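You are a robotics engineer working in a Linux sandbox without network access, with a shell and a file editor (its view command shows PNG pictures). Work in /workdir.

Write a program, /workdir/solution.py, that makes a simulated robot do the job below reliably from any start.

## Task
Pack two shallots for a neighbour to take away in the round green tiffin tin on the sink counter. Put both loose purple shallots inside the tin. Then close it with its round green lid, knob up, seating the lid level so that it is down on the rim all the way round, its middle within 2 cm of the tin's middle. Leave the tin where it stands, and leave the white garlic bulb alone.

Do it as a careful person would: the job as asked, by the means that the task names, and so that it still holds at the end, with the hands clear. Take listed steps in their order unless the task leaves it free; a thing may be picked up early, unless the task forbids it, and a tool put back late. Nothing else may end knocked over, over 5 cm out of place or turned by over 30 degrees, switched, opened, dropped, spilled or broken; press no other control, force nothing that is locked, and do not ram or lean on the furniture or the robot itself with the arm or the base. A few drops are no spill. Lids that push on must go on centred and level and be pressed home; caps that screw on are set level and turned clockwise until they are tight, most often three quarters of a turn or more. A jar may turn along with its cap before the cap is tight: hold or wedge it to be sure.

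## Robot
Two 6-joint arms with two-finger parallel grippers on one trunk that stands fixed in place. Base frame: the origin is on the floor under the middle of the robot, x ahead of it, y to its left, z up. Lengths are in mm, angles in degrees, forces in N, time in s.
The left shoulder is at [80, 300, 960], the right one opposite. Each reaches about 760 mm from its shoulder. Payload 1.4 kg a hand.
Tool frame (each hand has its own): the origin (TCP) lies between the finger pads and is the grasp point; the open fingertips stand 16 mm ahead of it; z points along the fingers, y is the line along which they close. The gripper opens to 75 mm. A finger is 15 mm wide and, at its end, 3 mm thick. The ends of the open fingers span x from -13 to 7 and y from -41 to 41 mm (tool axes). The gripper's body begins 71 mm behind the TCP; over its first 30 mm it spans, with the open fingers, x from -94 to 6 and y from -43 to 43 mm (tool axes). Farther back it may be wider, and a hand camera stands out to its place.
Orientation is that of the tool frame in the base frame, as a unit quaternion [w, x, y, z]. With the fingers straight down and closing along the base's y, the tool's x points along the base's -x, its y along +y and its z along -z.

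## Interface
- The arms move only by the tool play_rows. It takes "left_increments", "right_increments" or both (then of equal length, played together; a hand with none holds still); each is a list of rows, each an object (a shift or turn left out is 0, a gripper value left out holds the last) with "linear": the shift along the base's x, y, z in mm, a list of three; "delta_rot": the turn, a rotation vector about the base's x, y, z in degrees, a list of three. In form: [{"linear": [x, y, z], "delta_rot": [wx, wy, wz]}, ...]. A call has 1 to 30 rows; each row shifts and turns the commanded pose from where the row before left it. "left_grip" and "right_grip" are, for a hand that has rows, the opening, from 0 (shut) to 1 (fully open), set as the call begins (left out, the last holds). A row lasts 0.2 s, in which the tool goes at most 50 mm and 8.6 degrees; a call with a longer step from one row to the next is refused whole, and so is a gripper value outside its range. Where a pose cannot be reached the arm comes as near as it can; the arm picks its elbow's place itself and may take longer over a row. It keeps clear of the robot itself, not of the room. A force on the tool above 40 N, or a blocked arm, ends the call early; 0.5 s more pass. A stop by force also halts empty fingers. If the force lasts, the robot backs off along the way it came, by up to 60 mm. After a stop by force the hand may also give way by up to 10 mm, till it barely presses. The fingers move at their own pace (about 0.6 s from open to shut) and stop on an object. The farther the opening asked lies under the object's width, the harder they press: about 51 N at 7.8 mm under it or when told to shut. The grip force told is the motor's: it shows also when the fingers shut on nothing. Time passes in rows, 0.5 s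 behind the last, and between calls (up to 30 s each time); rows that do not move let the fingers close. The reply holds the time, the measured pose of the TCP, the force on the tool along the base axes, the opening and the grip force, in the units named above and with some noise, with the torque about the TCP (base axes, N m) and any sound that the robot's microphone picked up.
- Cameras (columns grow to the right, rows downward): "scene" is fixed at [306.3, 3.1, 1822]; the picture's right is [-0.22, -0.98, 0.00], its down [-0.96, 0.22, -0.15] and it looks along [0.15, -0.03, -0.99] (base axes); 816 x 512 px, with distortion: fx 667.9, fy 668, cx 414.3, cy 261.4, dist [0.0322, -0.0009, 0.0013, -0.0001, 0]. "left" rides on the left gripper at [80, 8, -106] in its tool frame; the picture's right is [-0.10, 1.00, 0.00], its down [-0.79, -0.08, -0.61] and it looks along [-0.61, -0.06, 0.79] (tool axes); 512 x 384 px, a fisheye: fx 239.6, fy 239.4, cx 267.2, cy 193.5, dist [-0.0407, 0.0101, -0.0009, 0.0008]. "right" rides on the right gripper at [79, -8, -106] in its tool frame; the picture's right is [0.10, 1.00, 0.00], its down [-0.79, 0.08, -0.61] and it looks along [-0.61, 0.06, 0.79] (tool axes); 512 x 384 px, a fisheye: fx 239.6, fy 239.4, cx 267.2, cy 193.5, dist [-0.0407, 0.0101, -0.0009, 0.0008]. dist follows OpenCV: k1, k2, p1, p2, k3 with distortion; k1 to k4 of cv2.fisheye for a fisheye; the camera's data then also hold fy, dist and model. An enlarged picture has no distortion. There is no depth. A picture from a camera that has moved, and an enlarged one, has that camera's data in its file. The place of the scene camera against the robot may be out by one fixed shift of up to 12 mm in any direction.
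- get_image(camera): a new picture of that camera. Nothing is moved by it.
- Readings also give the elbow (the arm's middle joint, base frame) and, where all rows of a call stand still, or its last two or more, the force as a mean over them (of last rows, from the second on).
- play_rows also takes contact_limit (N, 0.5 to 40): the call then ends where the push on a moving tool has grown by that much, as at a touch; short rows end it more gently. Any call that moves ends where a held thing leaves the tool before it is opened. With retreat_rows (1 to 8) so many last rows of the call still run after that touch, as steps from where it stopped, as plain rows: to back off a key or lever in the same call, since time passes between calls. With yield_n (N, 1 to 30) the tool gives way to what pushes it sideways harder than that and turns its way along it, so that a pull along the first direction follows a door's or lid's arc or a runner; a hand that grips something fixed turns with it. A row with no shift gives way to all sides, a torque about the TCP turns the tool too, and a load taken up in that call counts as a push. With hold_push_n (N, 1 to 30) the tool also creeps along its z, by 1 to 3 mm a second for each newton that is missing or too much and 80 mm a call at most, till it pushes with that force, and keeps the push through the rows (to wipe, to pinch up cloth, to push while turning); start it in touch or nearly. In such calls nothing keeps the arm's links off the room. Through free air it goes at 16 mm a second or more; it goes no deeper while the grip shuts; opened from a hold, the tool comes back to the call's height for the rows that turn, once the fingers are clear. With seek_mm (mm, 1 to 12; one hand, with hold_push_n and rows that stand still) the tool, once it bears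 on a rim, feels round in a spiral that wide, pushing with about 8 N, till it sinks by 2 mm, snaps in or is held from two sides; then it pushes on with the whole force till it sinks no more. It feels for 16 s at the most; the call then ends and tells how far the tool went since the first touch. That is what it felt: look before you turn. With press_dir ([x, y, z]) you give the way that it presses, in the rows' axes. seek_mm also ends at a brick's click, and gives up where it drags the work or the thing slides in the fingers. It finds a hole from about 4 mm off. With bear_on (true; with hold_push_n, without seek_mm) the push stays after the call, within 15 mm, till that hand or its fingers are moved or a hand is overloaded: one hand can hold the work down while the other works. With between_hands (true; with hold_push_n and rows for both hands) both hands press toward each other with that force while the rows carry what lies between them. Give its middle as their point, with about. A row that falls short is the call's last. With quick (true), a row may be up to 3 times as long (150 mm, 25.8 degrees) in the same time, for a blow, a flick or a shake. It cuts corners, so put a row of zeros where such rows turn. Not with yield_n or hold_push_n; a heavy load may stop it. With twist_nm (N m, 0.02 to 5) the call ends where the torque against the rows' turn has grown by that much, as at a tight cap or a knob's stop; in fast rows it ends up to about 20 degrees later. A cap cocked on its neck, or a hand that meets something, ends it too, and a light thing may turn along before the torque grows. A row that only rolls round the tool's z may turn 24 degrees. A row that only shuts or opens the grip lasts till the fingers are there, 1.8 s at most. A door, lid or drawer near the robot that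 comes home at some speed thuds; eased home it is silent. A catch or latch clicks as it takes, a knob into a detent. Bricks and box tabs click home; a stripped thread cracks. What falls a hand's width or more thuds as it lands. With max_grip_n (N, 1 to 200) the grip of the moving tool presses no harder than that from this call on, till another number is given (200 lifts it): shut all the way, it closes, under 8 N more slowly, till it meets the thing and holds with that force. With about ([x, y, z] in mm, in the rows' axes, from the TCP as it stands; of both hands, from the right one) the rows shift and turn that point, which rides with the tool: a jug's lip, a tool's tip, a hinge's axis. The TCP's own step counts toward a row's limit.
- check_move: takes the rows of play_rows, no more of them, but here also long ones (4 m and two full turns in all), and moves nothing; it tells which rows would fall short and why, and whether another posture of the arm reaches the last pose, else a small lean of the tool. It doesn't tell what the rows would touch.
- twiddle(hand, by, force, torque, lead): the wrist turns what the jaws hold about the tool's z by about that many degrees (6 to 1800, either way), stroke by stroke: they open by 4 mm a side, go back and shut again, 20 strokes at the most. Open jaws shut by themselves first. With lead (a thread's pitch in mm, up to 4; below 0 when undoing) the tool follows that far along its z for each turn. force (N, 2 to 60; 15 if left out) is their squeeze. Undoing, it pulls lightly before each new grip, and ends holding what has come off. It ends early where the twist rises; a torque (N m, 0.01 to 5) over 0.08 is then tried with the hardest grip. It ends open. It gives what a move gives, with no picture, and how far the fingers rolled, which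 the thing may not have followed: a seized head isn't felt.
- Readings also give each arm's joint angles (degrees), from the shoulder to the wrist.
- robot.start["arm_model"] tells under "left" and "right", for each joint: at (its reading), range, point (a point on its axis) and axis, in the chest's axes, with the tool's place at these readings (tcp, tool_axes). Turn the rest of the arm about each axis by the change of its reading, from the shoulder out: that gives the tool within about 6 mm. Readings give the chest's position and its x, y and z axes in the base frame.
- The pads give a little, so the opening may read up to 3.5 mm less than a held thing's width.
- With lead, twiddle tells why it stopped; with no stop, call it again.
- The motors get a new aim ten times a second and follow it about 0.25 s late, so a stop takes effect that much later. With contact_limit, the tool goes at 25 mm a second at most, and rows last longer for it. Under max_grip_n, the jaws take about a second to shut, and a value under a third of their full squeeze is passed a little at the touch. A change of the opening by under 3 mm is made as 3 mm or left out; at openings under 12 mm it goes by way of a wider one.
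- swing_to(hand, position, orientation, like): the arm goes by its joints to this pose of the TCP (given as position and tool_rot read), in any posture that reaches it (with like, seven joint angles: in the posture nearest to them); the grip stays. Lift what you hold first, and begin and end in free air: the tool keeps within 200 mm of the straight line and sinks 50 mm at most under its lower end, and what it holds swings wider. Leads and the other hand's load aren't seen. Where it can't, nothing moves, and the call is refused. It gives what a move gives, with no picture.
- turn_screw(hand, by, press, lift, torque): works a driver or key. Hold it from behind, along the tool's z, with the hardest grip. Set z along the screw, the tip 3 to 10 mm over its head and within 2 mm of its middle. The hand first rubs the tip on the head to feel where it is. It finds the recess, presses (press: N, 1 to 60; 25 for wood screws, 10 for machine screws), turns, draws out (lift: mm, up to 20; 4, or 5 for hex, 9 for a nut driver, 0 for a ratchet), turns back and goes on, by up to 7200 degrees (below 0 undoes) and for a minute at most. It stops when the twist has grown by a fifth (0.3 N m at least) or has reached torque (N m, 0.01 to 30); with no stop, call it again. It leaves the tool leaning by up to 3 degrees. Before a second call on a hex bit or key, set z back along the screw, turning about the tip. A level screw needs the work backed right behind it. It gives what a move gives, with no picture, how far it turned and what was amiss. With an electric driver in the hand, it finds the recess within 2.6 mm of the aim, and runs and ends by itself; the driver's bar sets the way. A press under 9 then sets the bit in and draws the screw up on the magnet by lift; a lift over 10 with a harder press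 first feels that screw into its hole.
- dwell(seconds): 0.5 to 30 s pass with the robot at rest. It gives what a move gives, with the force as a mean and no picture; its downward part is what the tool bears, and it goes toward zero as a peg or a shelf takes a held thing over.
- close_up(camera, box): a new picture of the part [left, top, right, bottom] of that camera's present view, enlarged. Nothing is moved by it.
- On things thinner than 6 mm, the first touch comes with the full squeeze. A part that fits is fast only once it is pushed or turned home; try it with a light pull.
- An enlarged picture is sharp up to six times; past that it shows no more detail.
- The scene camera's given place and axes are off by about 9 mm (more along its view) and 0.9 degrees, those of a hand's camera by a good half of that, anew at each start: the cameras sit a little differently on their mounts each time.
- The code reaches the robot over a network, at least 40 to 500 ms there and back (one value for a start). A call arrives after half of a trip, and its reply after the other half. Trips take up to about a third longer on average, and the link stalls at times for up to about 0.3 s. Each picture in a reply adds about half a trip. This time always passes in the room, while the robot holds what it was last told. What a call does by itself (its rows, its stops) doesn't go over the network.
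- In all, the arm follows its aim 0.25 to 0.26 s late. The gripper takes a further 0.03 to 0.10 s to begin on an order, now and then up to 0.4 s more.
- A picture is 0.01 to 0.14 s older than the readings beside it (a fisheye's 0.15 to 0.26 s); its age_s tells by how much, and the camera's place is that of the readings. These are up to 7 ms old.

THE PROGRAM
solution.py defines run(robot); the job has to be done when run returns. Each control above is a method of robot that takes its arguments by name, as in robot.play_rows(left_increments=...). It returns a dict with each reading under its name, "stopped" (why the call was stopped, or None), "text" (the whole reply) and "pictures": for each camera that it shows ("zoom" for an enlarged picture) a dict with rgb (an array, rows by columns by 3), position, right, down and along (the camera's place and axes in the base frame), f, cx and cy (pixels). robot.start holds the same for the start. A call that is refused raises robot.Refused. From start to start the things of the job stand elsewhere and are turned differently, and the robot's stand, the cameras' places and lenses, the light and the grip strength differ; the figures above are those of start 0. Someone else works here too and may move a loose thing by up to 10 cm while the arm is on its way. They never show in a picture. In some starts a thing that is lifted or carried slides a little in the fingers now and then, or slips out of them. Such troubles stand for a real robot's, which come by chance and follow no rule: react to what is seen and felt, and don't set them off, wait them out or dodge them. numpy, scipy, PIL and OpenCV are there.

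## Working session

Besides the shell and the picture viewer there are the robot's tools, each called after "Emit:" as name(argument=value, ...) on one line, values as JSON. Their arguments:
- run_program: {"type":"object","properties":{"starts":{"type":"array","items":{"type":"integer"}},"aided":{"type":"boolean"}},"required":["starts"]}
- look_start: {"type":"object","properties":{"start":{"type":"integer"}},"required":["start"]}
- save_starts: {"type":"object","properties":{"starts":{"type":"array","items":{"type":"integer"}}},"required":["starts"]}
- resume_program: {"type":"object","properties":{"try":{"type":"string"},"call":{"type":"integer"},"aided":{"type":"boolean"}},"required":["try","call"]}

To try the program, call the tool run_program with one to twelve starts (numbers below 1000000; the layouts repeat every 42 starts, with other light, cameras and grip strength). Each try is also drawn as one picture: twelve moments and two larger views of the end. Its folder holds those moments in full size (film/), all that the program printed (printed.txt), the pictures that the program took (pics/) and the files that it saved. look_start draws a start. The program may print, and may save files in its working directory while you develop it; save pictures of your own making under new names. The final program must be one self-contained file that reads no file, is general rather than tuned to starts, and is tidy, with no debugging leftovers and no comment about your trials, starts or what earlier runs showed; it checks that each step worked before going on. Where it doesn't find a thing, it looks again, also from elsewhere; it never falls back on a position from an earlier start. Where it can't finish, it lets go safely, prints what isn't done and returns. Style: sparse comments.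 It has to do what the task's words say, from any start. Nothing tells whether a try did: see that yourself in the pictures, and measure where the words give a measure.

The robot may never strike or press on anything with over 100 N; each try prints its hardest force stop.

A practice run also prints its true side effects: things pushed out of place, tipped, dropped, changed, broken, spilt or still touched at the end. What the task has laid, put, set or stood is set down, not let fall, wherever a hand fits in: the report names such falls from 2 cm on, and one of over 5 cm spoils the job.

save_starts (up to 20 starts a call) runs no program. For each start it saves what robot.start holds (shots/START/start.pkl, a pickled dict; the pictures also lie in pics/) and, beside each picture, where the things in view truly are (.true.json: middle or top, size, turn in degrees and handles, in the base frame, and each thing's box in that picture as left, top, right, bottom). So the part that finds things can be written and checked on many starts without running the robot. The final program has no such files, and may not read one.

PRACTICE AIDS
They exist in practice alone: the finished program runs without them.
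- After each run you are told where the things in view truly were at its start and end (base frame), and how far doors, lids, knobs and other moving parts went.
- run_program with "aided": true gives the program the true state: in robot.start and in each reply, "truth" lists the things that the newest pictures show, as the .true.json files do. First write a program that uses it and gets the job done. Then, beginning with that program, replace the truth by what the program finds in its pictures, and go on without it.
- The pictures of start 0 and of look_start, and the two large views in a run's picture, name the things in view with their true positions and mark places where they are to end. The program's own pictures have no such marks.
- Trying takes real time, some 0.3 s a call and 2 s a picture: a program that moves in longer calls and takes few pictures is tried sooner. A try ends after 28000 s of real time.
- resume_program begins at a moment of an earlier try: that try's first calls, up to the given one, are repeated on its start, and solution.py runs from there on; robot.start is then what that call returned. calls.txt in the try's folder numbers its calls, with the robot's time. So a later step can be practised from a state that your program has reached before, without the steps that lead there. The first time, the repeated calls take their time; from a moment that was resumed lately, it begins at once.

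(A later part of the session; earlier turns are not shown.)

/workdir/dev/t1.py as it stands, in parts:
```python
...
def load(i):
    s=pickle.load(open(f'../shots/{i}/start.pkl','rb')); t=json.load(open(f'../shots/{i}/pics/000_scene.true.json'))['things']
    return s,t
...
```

View /tmp/a.png

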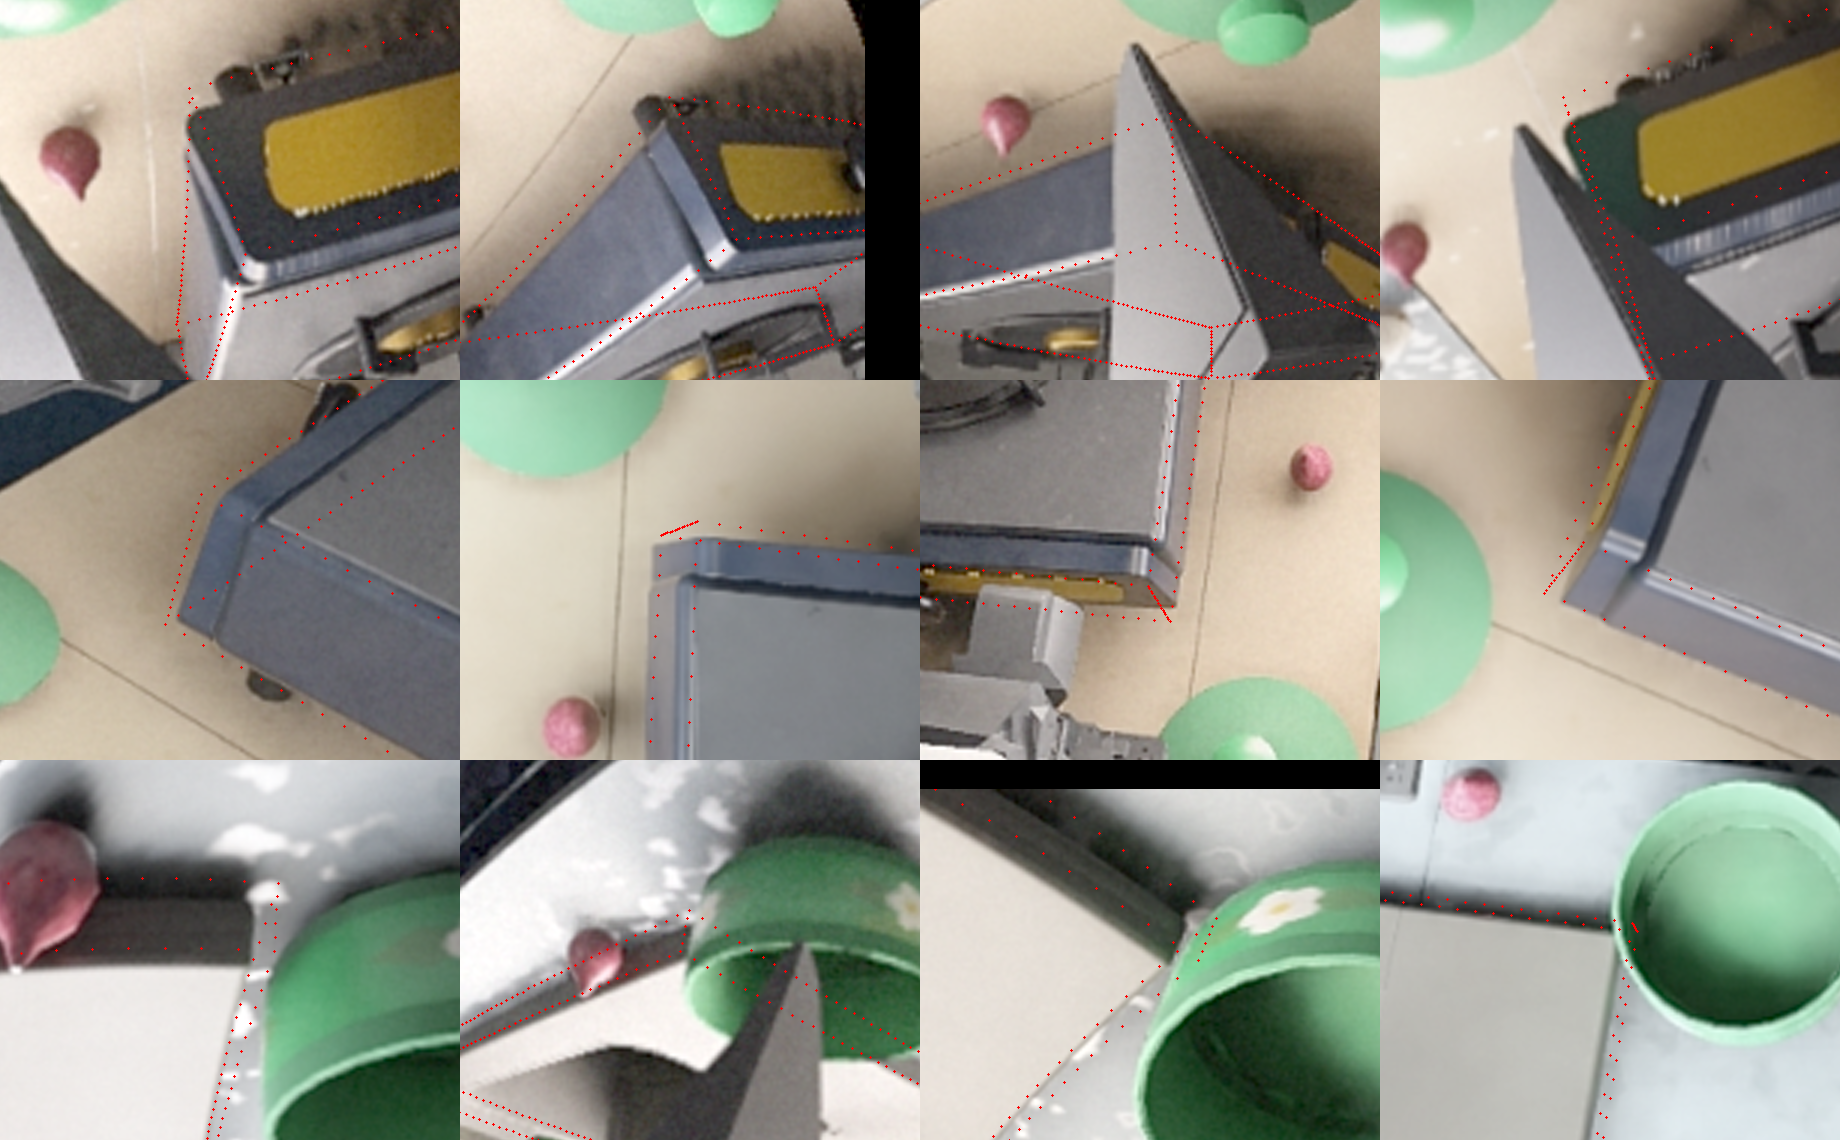

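```bash
cd /workdir; ls; ls dev runs; for f in kin base e3 cam vis; do echo "#### $f"; cat dev/$f.py; done
```

```text
dev
pics
runs
shots
solution.py
start0
tab.py
dev:
base.py
cam.py
e1.py
e2.py
e3.py
kin.py
mos.py
t1.py
t2.py
t3.py
t4.py
t5.py
t6.py
t7.py
t8.py
t9.py
vis.py

runs:
004_start0
005_start0
006_start0
007_start0
007_start1
007_start22
007_start4
#### kin
import numpy as np, cv2, pickle, time
from scipy.spatial.transform import Rotation as Rot
def rotv(v): return Rot.from_rotvec(np.radians(v)).as_matrix()
def quat2R(q): return Rot.from_quat([q[1],q[2],q[3],q[0]]).as_matrix()
DOWN=np.diag([-1.,1,-1])
def tool_R(az,tilt,roll=0):
    return rotv([0,0,az])@rotv([0,-tilt,0])@DOWN@rotv([0,0,roll])
class Kin:
    def __init__(s,start,hand):
        m=start['arm_model'][hand]; s.m=m
        s.o=np.array(start['chest position'])
        s.pt=np.array(m['point'])+s.o; s.ax=np.array(m['axis']); s.at=np.array(m['at'])
        s.tcp=np.array(m['tcp'])+s.o; s.R=np.array(m['tool_axes']).T
        u,_,v=np.linalg.svd(s.R); s.R=u@v
        s.rng=np.array(m['range'])
    def fk(s,q,pts=False):
        R=np.eye(3);t=np.zeros(3);P=[];A=[]
        for p,a,d in zip(s.pt,s.ax,np.array(q)-s.at):
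            P.append(R@p+t);A.append(R@a)
            if not a.any(): continue
            r=rotv(a/np.linalg.norm(a)*d)
            t=t+R@(p-r@p);R=R@r
        if pts: return R@s.tcp+t,R@s.R,np.array(P),np.array(A)
        return R@s.tcp+t,R@s.R
L1,L2,L3=264.,np.hypot(245,60),74.
BEND=np.degrees(np.arctan2(60,245))
def ik(hand,p,R):
    """returns joints (q1,q2,q4,q5,q6,q7) in left-arm sense, slack of reach, points"""
    sg=1 if hand=='left' else -1
    base=np.array([60,300*sg,960.])
    p6=p-166.3*R[:,2]-44*R[:,0]
    d=p6-base; az=np.arctan2(d[1],d[0]); er=np.array([np.cos(az),np.sin(az),0]); et=np.array([-er[1],er[0],0]); ez=np.array([0,0,1.])
    z=R[:,2]; yaw=np.arcsin(np.clip(z@et,-1,1)); pitch=np.arctan2(-z[2],z@er)
    u=np.cos(pitch)*er-np.sin(pitch)*ez; n=np.sin(pitch)*er+np.cos(pitch)*ez
    y0=np.cross(z,-n)
    roll=np.arctan2(R[:,0]@y0,R[:,0]@-n)
    p5=p6-L3*u; sh=base+20*er
    r,h=(p5-sh)@er,(p5-sh)[2]; D=np.hypot(r,h); slack=L1+L2-D
    a=np.arccos(np.clip((L1*L1+D*D-L2*L2)/(2*L1*D),-1,1)); e1=np.arctan2(h,r)+a
    el=sh+L1*(np.cos(e1)*er+np.sin(e1)*ez)
    e2=np.arctan2((p5-el)[2],(p5-el)@er)
    q2=90-np.degrees(e1); fore=BEND-np.degrees(e2); q4=fore-q2+90
    q4=180-q4
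    q5=np.degrees(pitch)-fore
    return np.array([-sg*np.degrees(az),q2,q4,q5,np.degrees(yaw),np.degrees(roll)]),slack,(sh,el,p5,p6)
def ikq(hand,p,R):
    q,sl,_=ik(hand,np.asarray(p,float),R); sg=1 if hand=='left' else -1
    return np.array([q[0],q[1],0,180-q[2],q[3],90+sg*q[4],-sg*q[5]]),sl
#### base
class Arm:
    def __init__(s,robot,hand):
        s.r=robot;s.h=hand;s.last=robot.start
        s.cp,s.cR=s.p.copy(),s.R.copy()
    @property
    def p(s): return np.array(s.last[s.h+'_position'],float)
    @property
    def R(s): return quat2R(s.last[s.h+'_tool_rot'])
    def go(s,p=None,R=None,grip=None,step=35,rstep=7,hold=2,**kw):
        p=s.cp if p is None else np.array(p,float); R=s.cR if R is None else R
        d=p-s.cp; w=np.degrees(Rot.from_matrix(R@s.cR.T).as_rotvec())
        n=int(max(1,np.ceil(np.linalg.norm(d)/step),np.ceil(np.linalg.norm(w)/rstep)))
        rows=[{'linear':(d/n).tolist(),'delta_rot':(w/n).tolist()}]*n+[{'linear':[0,0,0]}]*hold
        while rows:
            a={s.h+'_increments':rows[:30]}; rows=rows[30:]
            if grip is not None: a[s.h+'_grip']=grip
            s.last=s.r.play_rows(**a,**kw)
        s.cp,s.cR=p,R
        e=np.degrees(Rot.from_matrix(s.R@R.T).as_rotvec())
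        print(s.h,'t',s.last['t'],'cmd',p.round(1),'err',(s.p-p).round(1),e.round(1),'F',s.last[s.h+'_wrist_force'],'w',s.last[s.h+'_grip_width'],s.last[s.h+'_grip_force'],s.last['stopped'])
        return s.last
def proj(pic,P):
    P=np.atleast_2d(P)-pic['position']
    c=np.stack([P@pic['right'],P@pic['down'],P@pic['along']],1)
    return np.stack([pic['cx']+pic['f']*c[:,0]/c[:,2],pic['cy']+pic['f']*c[:,1]/c[:,2]],1)
LOG=[]
def keep(name,rep):
    LOG.append((name,rep)); pickle.dump(LOG,open('log.pkl','wb'))
def things(rep,name): return [t for t in rep['truth'] if t['name']==name]
#### e3
def jgo(A,K,p,R,**kw):
    q0,_=ikq(A.h,A.cp,A.cR); q1,sl=ikq(A.h,p,R)
    if sl<3 or np.any(q1<K.rng[:,0]-.01) or np.any(q1>K.rng[:,1]+.01) or abs(q1[4])>85: print('skip',p,q1.round(),sl); return False
    for n in range(2,31):
        P=[(A.cp,A.cR)]+[K.fk(q0+(q1-q0)*i/n) for i in range(1,n)]+[(np.array(p,float),R)]
        rows=[{'linear':(b[0]-a[0]).tolist(),'delta_rot':np.degrees(Rot.from_matrix(b[1]@a[1].T).as_rotvec()).tolist()} for a,b in zip(P,P[1:])]
        if max(np.linalg.norm(r['linear']) for r in rows)<35 and max(np.linalg.norm(r['delta_rot']) for r in rows)<8: break
    A.last=A.r.play_rows(**{A.h+'_increments':(rows+[{}]*2)[:30]})
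    A.cp,A.cR=np.array(p,float),R
    dq=np.array(A.last[A.h+'_joint angles'])-q1
    print(A.h,np.round(p),'err',(A.p-p).round(1),'dq',np.delete(dq,2).round(1),'mv',np.delete(q1-q0,2).round(),A.last['stopped'],'REACH' if 'out of reach' in A.last['text'] else '')
    return True
def run(robot):
    rng=np.random.default_rng(int(robot.start['pictures']['scene']['position'][0]))
    arms={h:Arm(robot,h) for h in('left','right')}; K={h:Kin(robot.start,h) for h in arms}
    sc=robot.start['pictures']['scene']; keep('start',robot.start)
    tin=np.array(things(robot.start,'tiffin tin')[0]['centre']);lid=np.array(things(robot.start,'tiffin lid')[0]['centre'])
    def shot(h):
        r=robot.get_image(camera=h); r['arm']=arms[h].last; r['cmd']=(arms[h].cp,arms[h].cR); keep(h,r)
    for h,sg in(('left',1),('right',-1)):
        arms[h].go([400,300*sg,1020],tool_R(0,25))
    for h,sg in(('right',-1),('left',1)):
        A=arms[h]; n=0
        for it in range(200):
            c=tin if (h=='right' or n%2) else lid
            p=np.array([c[0]+rng.uniform(-90,40),c[1]+rng.uniform(-50,50) if c is tin else c[1]+rng.uniform(-70,0),rng.uniform(985,1040)])
            az=np.degrees(np.arctan2(p[1]-300*sg,p[0]-60))
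            R=tool_R(az+rng.uniform(-20,20),rng.uniform(15,52),rng.uniform(-20,20))
            q,sl=ikq(h,p,R)
            if sl<5 or abs(q[4])>84: continue
            jgo(A,K[h],p,R); shot(h); n+=1
            if n==8: break
        if h=='right' and abs(sc['position'][0]-306.3)<1:
            for name,roll in(('top',0),('side',90)):
                p=np.array([500,-60,1280.]); 
                R=tool_R(28,90,roll)
                for _ in range(3):
                    c=p+R@[-30,0,-70]; v=sc['position']-c; v/=np.linalg.norm(v)
                    z=np.array([np.cos(.5),np.sin(.5),0]); z-=v*(z@v); z/=np.linalg.norm(z)
                    R=np.stack([-v,np.cross(z,-v),z],1)@rotv([0,0,roll])
                jgo(A,K[h],p,R)
                u,w=proj(sc,c)[0]; u=np.clip(u,256,560); w=np.clip(w,160,352)
                r=robot.close_up(camera='scene',box=[int(u-256),int(w-160),int(u+256),int(w+160)]); r['arm']=A.last; keep(name,r)
        jgo(A,K[h],[400,330*sg,1020],tool_R(0,25))
#### cam
def project(pic,P):
    c=(np.asarray(P,float)-pic['position'])@np.stack([pic['right'],pic['down'],pic['along']],1)
    x,y,z=c[...,0],c[...,1],c[...,2]; d=pic.get('dist')
    if pic.get('model')=='fisheye':
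        r=np.maximum(np.hypot(x,y),1e-9); t=np.arctan2(r,z); t2=t*t
        s=t*(1+t2*(d[0]+t2*(d[1]+t2*(d[2]+t2*d[3]))))/r; x,y=x*s,y*s
    else:
        x,y=x/z,y/z
        if d is not None:
            r2=x*x+y*y; k=1+r2*(d[0]+r2*(d[1]+r2*d[4]))
            x,y=x*k+2*d[2]*x*y+d[3]*(r2+2*x*x),y*k+d[2]*(r2+2*y*y)+2*d[3]*x*y
    return np.stack([pic['cx']+pic['f']*x,pic['cy']+pic.get('fy',pic['f'])*y],-1)
def ortho(pic,z,x0,x1,y0,y1,s=1.):
    X,Y=np.meshgrid(np.arange(x1,x0,-s),np.arange(y1,y0,-s),indexing='ij')
    uv=project(pic,np.stack([X,Y,0*X+z],-1)).astype(np.float32)
    return cv2.remap(pic['rgb'],uv[...,0],uv[...,1],cv2.INTER_LINEAR)
#### vis
from scipy.ndimage import map_coordinates, gaussian_filter1d
TIN=[[(57,0),(63,8),(63,60)]]
LID=[[(68,7),(68,10),(10,22)],[(11,36),(20,42),(20,52),(10,57)]]
SHALLOT=[[(6,0),(13,5),(16.3,14),(14.5,23),(7,31)]]
ANG=np.linspace(0,2*np.pi,48,endpoint=False)
def unit(v): return v/np.linalg.norm(v,axis=-1,keepdims=True)
def prep(pic):
    if 'smooth' not in pic:
        f=cv2.GaussianBlur(pic['rgb'].astype(np.float32),(0,0),.7); pic['smooth']=f
        r,g,b=np.moveaxis(np.log(f+10),2,0)
        pic['green']=np.clip((g-np.maximum(r,b))/.3,0,1)
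        pic['purple']=np.clip((np.minimum(r-g,(r-g+3*(b-g))/1.5)-.08)/.35,0,1)
    return pic
def outline(part,eye,n):
    """silhouette points and tangents of a convex turned part, in its own frame"""
    P=np.concatenate([np.stack([r*np.cos(ANG),r*np.sin(ANG),0*ANG+z],1) for r,z in part])
    w=unit(P.mean(0)-eye); u=unit(np.cross(w,[.3,.9,.1])); v=np.cross(w,u)
    d=P-eye; xy=np.stack([d@u,d@v],1)/np.maximum(d@w,1)[:,None]
    h=cv2.convexHull(xy.astype(np.float32),returnPoints=False)[:,0]; h=np.r_[h,h[0]]
    ray=unit(d[h]); s=np.r_[0,np.cumsum(np.linalg.norm(np.diff(ray,axis=0),axis=1))]
    t=(np.arange(n)+.5)/n*s[-1]; k=np.searchsorted(s,t)-1
    a,b=P[h[k]],P[h[k+1]]
    return a+(b-a)*((t-s[k])/(s[k+1]-s[k]))[:,None], unit(b-a), P.mean(0)
def sample(img,uv):
    return cv2.remap(img,uv[...,0].astype(np.float32),uv[...,1].astype(np.float32),cv2.INTER_LINEAR,borderMode=cv2.BORDER_CONSTANT,borderValue=(np.nan,)*3)
def edges(pic,colour,uv,nrm,reach):
    """offset along nrm of the colour's edge, and whether one was found"""
    st=.5; w=6; m=int(reach/st)+w+2
    o=np.arange(-m,m+1)*st; at=uv[:,None]+nrm[:,None]*o[None,:,None]
    c=sample(pic[colour],at); rgb=sample(pic['smooth'],at)
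    cs=np.cumsum(np.nan_to_num(c),1); bad=np.cumsum(np.isnan(c),1)
    k=np.arange(w+2,2*m-w-1)
    ins=(cs[:,k-1]-cs[:,k-1-w])/w; out=(cs[:,k+w]-cs[:,k])/w
    sc=np.where(bad[:,k+w]-bad[:,k-1-w]>0,0,ins-out)
    j=np.argmax(sc*(1-.3*(o[k]/reach)**2),1); i=np.arange(len(uv)); best=sc[i,j]; j=k[j]
    g=np.linalg.norm(np.gradient(np.nan_to_num(rgb),axis=1),axis=2)
    near=j[:,None]+np.arange(-3,4); gn=g[i[:,None],near]
    j2=near[i,np.argmax(gn*(1-.03*np.arange(-3,4)**2),1)]
    a,b,c_=g[i,j2-1],g[i,j2],g[i,j2+1]
    frac=np.clip((a-c_)/(2*np.minimum(a-2*b+c_,-1e-6)),-1,1)
    return o[j2]+frac*st,(best>.35)&(b>2.)
def solve(pic,model,x0,sigma,reaches=(20,12,6,3,3),x=None,dbg=None):
    """model(x) -> [(shape,colour,R,t)], poses in the picture's given frame"""
    prep(pic); x0=np.array(x0,float); x=x0.copy() if x is None else np.array(x,float); W=np.diag(1/np.array(sigma,float)**2)
    for reach in reaches:
        pts=[];nr=[];tg=[];cnt=[]
        for shape,colour,R,t in model(x):
            eye=R.T@(pic['position']-t); A=[];N=[];U=[];tot=0
            for part in shape:
                P,T,mid=outline(part,eye,int(20+max(r for r,_ in part)))
                uv=project(pic,P@R.T+t); d=unit(project(pic,(P+.5*T)@R.T+t)-uv); n=np.stack([d[:,1],-d[:,0]],1)
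                n*=np.sign(np.sum(n*(uv-project(pic,R@mid+t))))
                off,ok=edges(pic,colour,uv,n,reach)
                A.append(P[ok]);N.append(n[ok]);U.append((uv+n*off[:,None])[ok]);tot+=len(P)
                if dbg is not None and reach==reaches[-1]: dbg.append((uv,n,off,ok,P))
            pts.append(np.concatenate(A));nr.append(np.concatenate(N));tg.append(np.concatenate(U));cnt.append(tot)
        N,U=np.concatenate(nr),np.concatenate(tg)
        def res(x): return np.sum((project(pic,np.concatenate([P@R.T+t for P,(_,_,R,t) in zip(pts,model(x))]))-U)*N,1)
        for it in range(3):
            r=res(x)
            if it==0: J=np.stack([(res(x+.01*e)-r)/.01 for e in np.eye(len(x))],1)
            c=max(.7,reach/4); w=1/(1+(r/c)**2)**(1 if it==0 else 2)/(c*c*4)
            H=J.T@(J*w[:,None])+W
            x=x-np.linalg.solve(H,J.T@(w*r)+W@(x-x0))
    r=res(x); good=np.split(np.abs(r)<1.5,np.cumsum([len(p) for p in pts])[:-1])
    return x,np.linalg.inv(H),[g.sum()/n for g,n in zip(good,cnt)]
def draw(pic,dbg,k=2):
    o=cv2.resize(pic['rgb'],None,fx=k,fy=k,interpolation=cv2.INTER_CUBIC)
    for uv,n,off,ok,_ in dbg:
        for a,b,c,d in zip(uv,n,off,ok):
            if np.abs(a).max()>3000: continue
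            cv2.circle(o,tuple(((a+.5)*k).astype(int)),1,(255,255,0) if d and abs(c)<1.5 else (255,0,0),-1)
    return o
```

```bash
cd /workdir; for f in t1 t4 t8 t9 mos; do echo "#### $f"; cat dev/$f.py; done; cat shots/0/pics/*scene.true.json | head -80; ls shots/0 shots/0/pics
```

```text
#### t1
exec(open('kin.py').read()+open('cam.py').read())
import json
from scipy.optimize import least_squares
def load(i):
    s=pickle.load(open(f'../shots/{i}/start.pkl','rb')); t=json.load(open(f'../shots/{i}/pics/000_scene.true.json'))['things']
    return s,t
def shift(t):
    for x in t:
        if x['name']=='garlic bulb': return np.array(x['centre'][:2])-[750,30]
        if x['name']=='right stove knob': return np.array(x['centre'][:2])-[564,353]
if __name__=='__main__':
  ims=[]
  for i in (20,4,26,5,46,47):
    s,t=load(i); d=shift(t)
    o=ortho(s['pictures']['scene'],860,350+d[0],900+d[0],-350+d[1],450+d[1],1.25).copy()
    for x in range(400,900,100): cv2.line(o,(0,int((900-x)/1.25)),(640,int((900-x)/1.25)),(0,255,255),1)
    for y in range(-300,450,100): cv2.line(o,(int((450-y)/1.25),0),(int((450-y)/1.25),440),(0,255,255),1)
    ims.append(o); print(i,s['pictures']['scene']['position'][:2]-d)
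  cv2.imwrite('/tmp/a.png',np.vstack([np.hstack(ims[:3]),np.hstack(ims[3:])])[...,::-1])
#### t4
from t1 import *
exec(open('vis.py').read())
np.set_printoptions(suppress=True,linewidth=200)
def world(truth):
    o=[]
    for t in truth:
        if 'centre' not in t: continue
        c=np.array(t['centre'][:2]+[860.])
        if t['name']=='tiffin tin': o.append((TIN,'green',c))
        if t['name']=='tiffin lid': o.append((LID,'green',c))
        if t['name']=='shallot': o.append((SHALLOT,'purple',c))
    return o
def campose(pic,objs,tcp,dbg=None,sig=(4,8)):
    def model(x):
        Rd=rotv(x[:3]).T
        return [(s,c,Rd,tcp+Rd@(p-tcp-x[3:])) for s,c,p in objs]
    return solve(pic,model,np.zeros(6),[sig[0]]*3+[sig[1]]*3,reaches=(30,20,12,6,4,3,3.01),dbg=dbg)
if __name__=='__main__':
  ims=[];ALL=[]
  for st in (0,1,4,22):
    log=pickle.load(open(f'../runs/007_start{st}/log.pkl','rb'))
    objs=world(log[0][1]['truth'])
    for k,(h,r) in enumerate(log):
        if h not in('left','right'): continue
        pic=r['pictures'][h]; tcp=np.array(r['arm'][h+'_position']); dbg=[]
        x,C,q=campose(pic,objs,tcp,dbg); R=quat2R(r['arm'][h+'_tool_rot'])
        print(st,h[0],'dR',x[:3].round(1),'dp',x[3:].round(1),'tool',(R.T@x[:3]).round(1),(R.T@x[3:]).round(1),'sd',np.sqrt(np.diag(C)).round(1)[[0,2,3]],np.round(q,1))
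        ALL.append((st,h,x,r['arm'],dbg,objs,pic))
        if st==0 and k in(1,12) or st==4 and k in (3,10): ims.append(draw(pic,dbg)[:400])
  pickle.dump(ALL,open('/tmp/all.pkl','wb'))
  cv2.imwrite('/tmp/a.png',np.vstack([np.hstack(ims[:2]),np.hstack(ims[2:])])[...,::-1])
#### t8
from t4 import *
from scipy.optimize import least_squares
for st,h,x,arm,dbg,objs,pic in pickle.load(open('/tmp/all.pkl','rb'))[:12:2]:
    R=quat2R(arm[h+'_tool_rot']); print(h,(R.T@(pic['position']-arm[h+'_position'])).round(1),end=' ')
print()
def intool(p,c,R):
    o=dict(p); o['position']=R.T@(p['position']-c)
    for k in('right','down','along'): o[k]=R.T@p[k]
    return o
data=[]
for i in range(60):
    s,t=load(i)
    for h in('left','right'): data.append(intool(s['pictures'][h],np.array(s[h+'_position']),quat2R(s[h+'_tool_rot'])))
for st,h,x,arm,dbg,objs,pic in pickle.load(open('/tmp/all.pkl','rb'))[::2]: data.append(intool(pic,np.array(arm[h+'_position']),quat2R(arm[h+'_tool_rot'])))
print('given mount sd',np.std([d['position']*[1,np.sign(d['position'][1]),1] for d in data[:120]],0).round(1))
def lines(v):
    yi=lambda z: v[0]+(v[1]-v[0])*(16-z)/76
    E1=[(6,yi(z),z) for z in(10,-55)]
    E2=[(6,y,z) for y,z in zip(v[2:7],(14,-5,-25,-42,-56))]
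    E3=[(x,yi(z),z) for x,z in zip(v[7:10],(12,-10,-30))]
    E4=[(6,45,v[10]),(6,58,v[10])]
    return E1,E2,E3,E4
def points(v):
    P=[];T=[]
    for L,k in zip(lines(v),(10,4,6,6)):
        L=np.array(L,float)
        for a,b in zip(L,L[1:]):
            for t in (np.arange(k)+.5)/k: P.append(a+(b-a)*t);T.append(unit(b-a))
    P=np.array(P);T=np.array(T)
    return np.vstack([P,P*[1,-1,1]]),np.vstack([T,T*[1,-1,1]])
def grad(p):
    if 'gx' not in p:
        g=cv2.GaussianBlur(np.sqrt(p['rgb'].astype(np.float32).mean(2)+4),(0,0),1.)
        p['gy'],p['gx']=np.gradient(g)
def strength(p,uv,n):
    return np.sqrt(np.abs(np.nan_to_num(sample(p['gx'],uv)*n[...,0]+sample(p['gy'],uv)*n[...,1])))
def mv(x,P): return P@rotv(x[:3]).T+x[3:]
def fit(p,v,coarse=True):
    grad(p); P,T=points(v); uv=project(p,P); d=unit(project(p,P+T)-uv); n=np.stack([d[:,1],-d[:,0]],1)
    g=np.arange(-19.5,19.6,1.5); G=np.stack(np.meshgrid(g,g,g),-1).reshape(-1,3); G=G[np.linalg.norm(G,axis=1)<21]
    sc=np.minimum(strength(p,project(p,P+G[:,None]),n),.8).mean(1)
    x=np.r_[0,0,0,G[np.argmax(sc)]]
    for reach in(4,2.5,2):
        uv=project(p,mv(x,P)); o=np.arange(-reach,reach+.1,.25)
        s=strength(p,uv[:,None]+n[:,None]*o[:,None],n[:,None]); j=s.argmax(1); ok=(j>0)&(j<len(o)-1)&(s.max(1)>.25)
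        U=uv+n*o[j][:,None]
        f=lambda x: np.r_[np.sum((project(p,mv(x,P))-U)*n,1)[ok],2*x[:3]/.4,2*x[3:]/6]
        r=least_squares(f,x,loss='cauchy'); x=r.x
    return x,U,n,ok,sc.max()
v=np.array([37.3,41.3,41.1,43.7,50.3,57.7,62.7,-8.5,-29,-46.5,-62.6])
if __name__=='__main__':
  for rep in range(5):
    H=np.eye(len(v))*.3;g=np.zeros(len(v));X=[];rms=[]
    for p in data:
        x,U,n,ok,sc=fit(p,v);X.append(x)
        f=lambda v,x: np.sum((project(p,mv(x,points(v)[0]))-U)*n,1)[ok]
        r=f(v,x);J=np.stack([(f(v+.01*e,x)-r)/.01 for e in np.eye(len(v))]+[(f(v,x+.01*e)-r)/.01 for e in np.eye(6)],1)
        w=1/(1+r**2)/4;m=len(v);rms.append((np.median(abs(r)),(abs(r)<1).sum()/len(ok)))
        A=J.T@(J*w[:,None]);b=J.T@(w*r);W=np.diag([1/.4**2]*3+[1/36]*3);A[m:,m:]+=W;b[m:]+=W@x
        K=A[:m,m:]@np.linalg.inv(A[m:,m:]);H+=A[:m,:m]-K@A[m:,:m];g+=b[:m]-K@b[m:]
    v=v-np.linalg.solve(H,g);X=np.array(X)
    print(v.round(1),'mean',X.mean(0).round(1),'sd',X.std(0).round(1),np.mean(rms,0).round(2),np.min(rms,0).round(2))
  print(X[120:].reshape(8,4,6).mean(1).round(1),X[120:].reshape(8,4,6).std(1).round(1)[:,3:].tolist(),np.sort(np.linalg.norm(X[:120,3:],axis=1)).round()[-12:])
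  ims=[]
  for k in np.argsort(np.array(rms)[:,1])[[0,1,2,3,60,100]]:
    p=data[k];o=cv2.resize((255*(p['rgb']/255.)**.55).astype(np.uint8)[140:320,100:440],None,fx=2,fy=2)
    for u in project(p,mv(X[k],points(v)[0])): cv2.circle(o,tuple(((u+.5-[100,140])*2).astype(int)),1,(255,0,0),-1)
    ims.append(o)
  cv2.imwrite('/tmp/a.png',np.vstack([np.hstack(ims[r:r+3]) for r in(0,3)])[...,::-1])
#### t9
from t4 import *
import sys
TIN=[[(58.4,1.5),(65,7.4),(65,50),(64.5,60)]]
LID=[[(68,5.7),(68.2,8.3),(10,22)],[(11,36),(20,41.7),(20,51.2),(10,57.2)]]
SH=[[(5.6,1),(11.5,5.2),(15,13.7),(13.5,22.2),(5.6,32.3)]]
def fix(pic,x,piv):
    R=rotv(x[:3]); o=dict(pic)
    for k in('right','down','along'): o[k]=R@pic[k]
    o['position']=piv+R@(pic['position']-piv)+x[3:]; return o
def w2(ob): return [(TIN if len(a)==1 and c=='green' else LID if c=='green' else SH,c,q) for a,c,q in ob]
BOX=[((525,1000),(-700,-130),(860,885)),((580,900),(203,800),(890,965))]
def overlay(pic,d,crop,k):
    o=cv2.resize((255*(pic['rgb']/255.)**.6).astype(np.uint8),None,fx=k,fy=k,interpolation=cv2.INTER_CUBIC)
    for b in BOX:
        for ax in range(3):
            for i in(0,1):
                for j in(0,1):
                    t=np.arange(b[ax][0],b[ax][1],5. if ax==2 else 10.);P=np.zeros((len(t),3));P[:,ax]=t;P[:,(ax+1)%3]=b[(ax+1)%3][i];P[:,(ax+2)%3]=b[(ax+2)%3][j]
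                    for u in project(pic,P+[d[0],d[1],0]):
                        if abs(u).max()<2000: cv2.circle(o,tuple(((u+.5)*k).astype(int)),1,(255,0,0),-1)
    c=(project(pic,np.array(crop)+[d[0],d[1],0])*k).astype(int)
    o=np.pad(o,((400,400),(400,400),(0,0)))
    return o[c[1]+400-190:c[1]+400+190,c[0]+400-230:c[0]+400+230]
ims=[]
A=pickle.load(open('/tmp/all.pkl','rb')); D={0:(0,-50),1:(0,0),4:(0,0),22:(0,-50)}
def hand(i,crop):
    st,h,x,arm,dbg,objs,pic=A[i]; tcp=np.array(arm[h+'_position']); x,_,_=campose(pic,w2(objs),tcp); return overlay(fix(pic,x,tcp),D[st],crop,3)
def scene(i,crop):
    s,t=load(i);p=s['pictures']['scene'];x,_,_=campose(p,w2(world(t)),p['position'],None,(.7,10)); return overlay(fix(p,x,p['position']),shift(t),crop,3)
S=[600,210,930];K=[540,-140,875]
ims=[hand(10,S),hand(16,S),hand(34,S),hand(28,S),scene(47,S),scene(4,S),scene(20,S),scene(10,S),hand(0,K),hand(10,K),hand(38,K),scene(4,K)]
cv2.imwrite('/tmp/a.png',np.vstack([np.hstack(ims[r:r+4]) for r in(0,4,8)])[...,::-1])
#### mos
import cv2,numpy as np,sys
out,cols,w=sys.argv[1],int(sys.argv[2]),int(sys.argv[3])
ims=[cv2.imread(f) for f in sys.argv[4:]]
ims=[cv2.resize(i,(w,int(i.shape[0]*w/i.shape[1])),interpolation=cv2.INTER_AREA if w<i.shape[1] else cv2.INTER_CUBIC) for i in ims]
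H=max(i.shape[0] for i in ims)
ims=[np.pad(i,((0,H-i.shape[0]),(0,0),(0,0))) for i in ims]
for i,f in zip(ims,sys.argv[4:]): cv2.putText(i,f.split('/')[-1][:-4],(4,14),0,.5,(0,255,255),1)
while len(ims)%cols: ims.append(ims[0]*0)
cv2.imwrite(out,np.vstack([np.hstack(ims[r:r+cols]) for r in range(0,len(ims),cols)]))
{"time_s": 0.0, "things": [{"name": "shallot", "centre": [634.0, 95.0, 880.0], "size": [34.0, 30.0, 40.0], "yaw": 75.0, "tilt": 0, "foot_top_z": [860.0, 900.0], "box": [290, 137, 314, 157]}, {"name": "tiffin", "top": [561.0, -110.0, 864.0], "size": [88.0, 88.0], "yaw": 62.0}, {"name": "shallot", "centre": [508.0, -247.0, 881.0], "size": [35.0, 31.0, 41.0], "yaw": 38.0, "tilt": 0, "foot_top_z": [860.0, 901.0], "box": [543, 170, 566, 192]}, {"name": "tiffin lid", "centre": [482.0, 104.0, 888.0], "size": [136.0, 136.0, 57.0], "yaw": -179.0, "tilt": 0, "foot_top_z": [860.0, 917.0], "box": [268, 204, 365, 300]}, {"name": "tiffin tin", "centre": [561.0, -110.0, 890.0], "size": [132.0, 126.0, 60.0], "yaw": 62.0, "tilt": 0, "foot_top_z": [860.0, 920.0], "box": [407, 110, 504, 212]}, {"name": "right stove knob", "centre": [564.0, 303.0, 932.0], "handles": [[561.0, 303.0, 932.0]], "moves": "turns", "axis": [1.0, 0.03, 0.0], "pivot": [580.0, 304.0, 932.0], "now": -0.0, "shut_open": [0.0, 160.0], "box": [138, 202, 167, 226]}]}shots/0:
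pics
start.pkl

shots/0/pics:
000_left.json
000_left.png
000_left.true.json
000_right.json
000_right.png
000_right.true.json
000_scene.json
000_scene.png
000_scene.true.json
```

```bash
cd /workdir; python3 dev/mos.py /tmp/a.png 3 620 shots/{0,3,17,22,36,26}/pics/000_scene.png; python3 - <<'E'
import pickle,json
s=pickle.load(open('shots/0/start.pkl','rb'))
print(s.keys()); print(s['text'][:1500]); print(json.dumps(s['arm_model']['left']))
print({k:(v if k!='rgb' else v.shape) for k,v in s['pictures']['left'].items()})
E
```

```text
dict_keys(['stopped', 'text', 't', 'left_position', 'left_tool_rot', 'left_wrist_force', 'left_moment', 'left_grip_width', 'left_grip_force', 'left_joint angles', 'left_elbow', 'right_position', 'right_tool_rot', 'right_wrist_force', 'right_moment', 'right_grip_width', 'right_grip_force', 'right_joint angles', 'right_elbow', 'chest position', 'chest axes', 'pictures', 'arm_model'])
t: 0.0
left_position: [398.0, 302.4, 885.9]
left_tool_rot: [0.003, 0.0, 1.0, 0.002]
left_wrist_force: [-0.7, 0.4, 0.5]
left_moment: [0.0, -0.02, 0.02]
left_grip_width: 75.0
left_grip_force: 0.0
left_joint angles: [-0.3, 26.6, 0.0, 93.2, 59.9, 90.2, -0.3]
left_elbow: [197.9, 301.0, 1196.1]
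right_position: [398.3, -302.8, 884.8]
right_tool_rot: [0.003, 0.0, 1.0, -0.003]
right_wrist_force: [0.7, -0.5, 0.4]
right_moment: [-0.03, -0.03, 0.02]
right_grip_width: 75.0
right_grip_force: 0.1
right_joint angles: [-0.3, 26.7, 0.0, 93.3, 59.6, 90.3, -0.3]
right_elbow: [198.9, -301.0, 1196.0]
chest position: [-0.1, 0.2, 960.1]
chest axes: [[1.0, 0.0, 0.0], [0.0, 1.0, 0.0], [0.0, 0.0, 1.0]]
{"at": [-0.29, 26.62, 0.0, 93.18, 59.87, 90.18, -0.27], "range": [[-148.0, 173.0], [-88.0, 118.0], [0.0, 0.0], [2.0, 175.0], [-88.0, 88.0], [2.0, 178.0], [-118.0, 118.0]], "point": [[60.0, 300.0, -40.9], [80.0, 300.1, 0.0], [80.0, 300.1, 0.0], [198.3, 300.7, 236.0], [440.7, 301.9, 166.3], [480.6, 302.1, 92.6], [441.3, 302.1, 57.0]], "axis": [[0.0, 0.0, -1.0], [-0.0051, 1.0, 0.0], [0.0, 0.0, 0.0], [-0.0051, 1.0, 0.0], [-0.0051, 1.0, 0.0], [1.0, 0.0051, 0.0057], [-0.0057, -0.0031, 1.0]], "slides": [false, false, false, false, false, false, false], "tcp": [398.1, 302.4, -74.2], "tool_axes": [[-1.0, -0.0004, -0.0057], [-0.0004, 1.0, 0.0031], [0.0057, 0.0031, -1.0]]}
{'position': array([317.5, 309.4, 992. ]), 'right': array([0.0971, 0.9953, 0.0032]), 'down': array([ 0.7842, -0.0785,  0.6155]), 'along': array([ 0.6128, -0.0572, -0.7882]), 'f': 239.6, 'cx': 267.2, 'cy': 193.5, 'fy': 239.4, 'dist': array([-0.0407,  0.0101, -0.0009,  0.0008]), 'model': 'fisheye', 'age_s': 0.2, 'rgb': (384, 512, 3)}
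```

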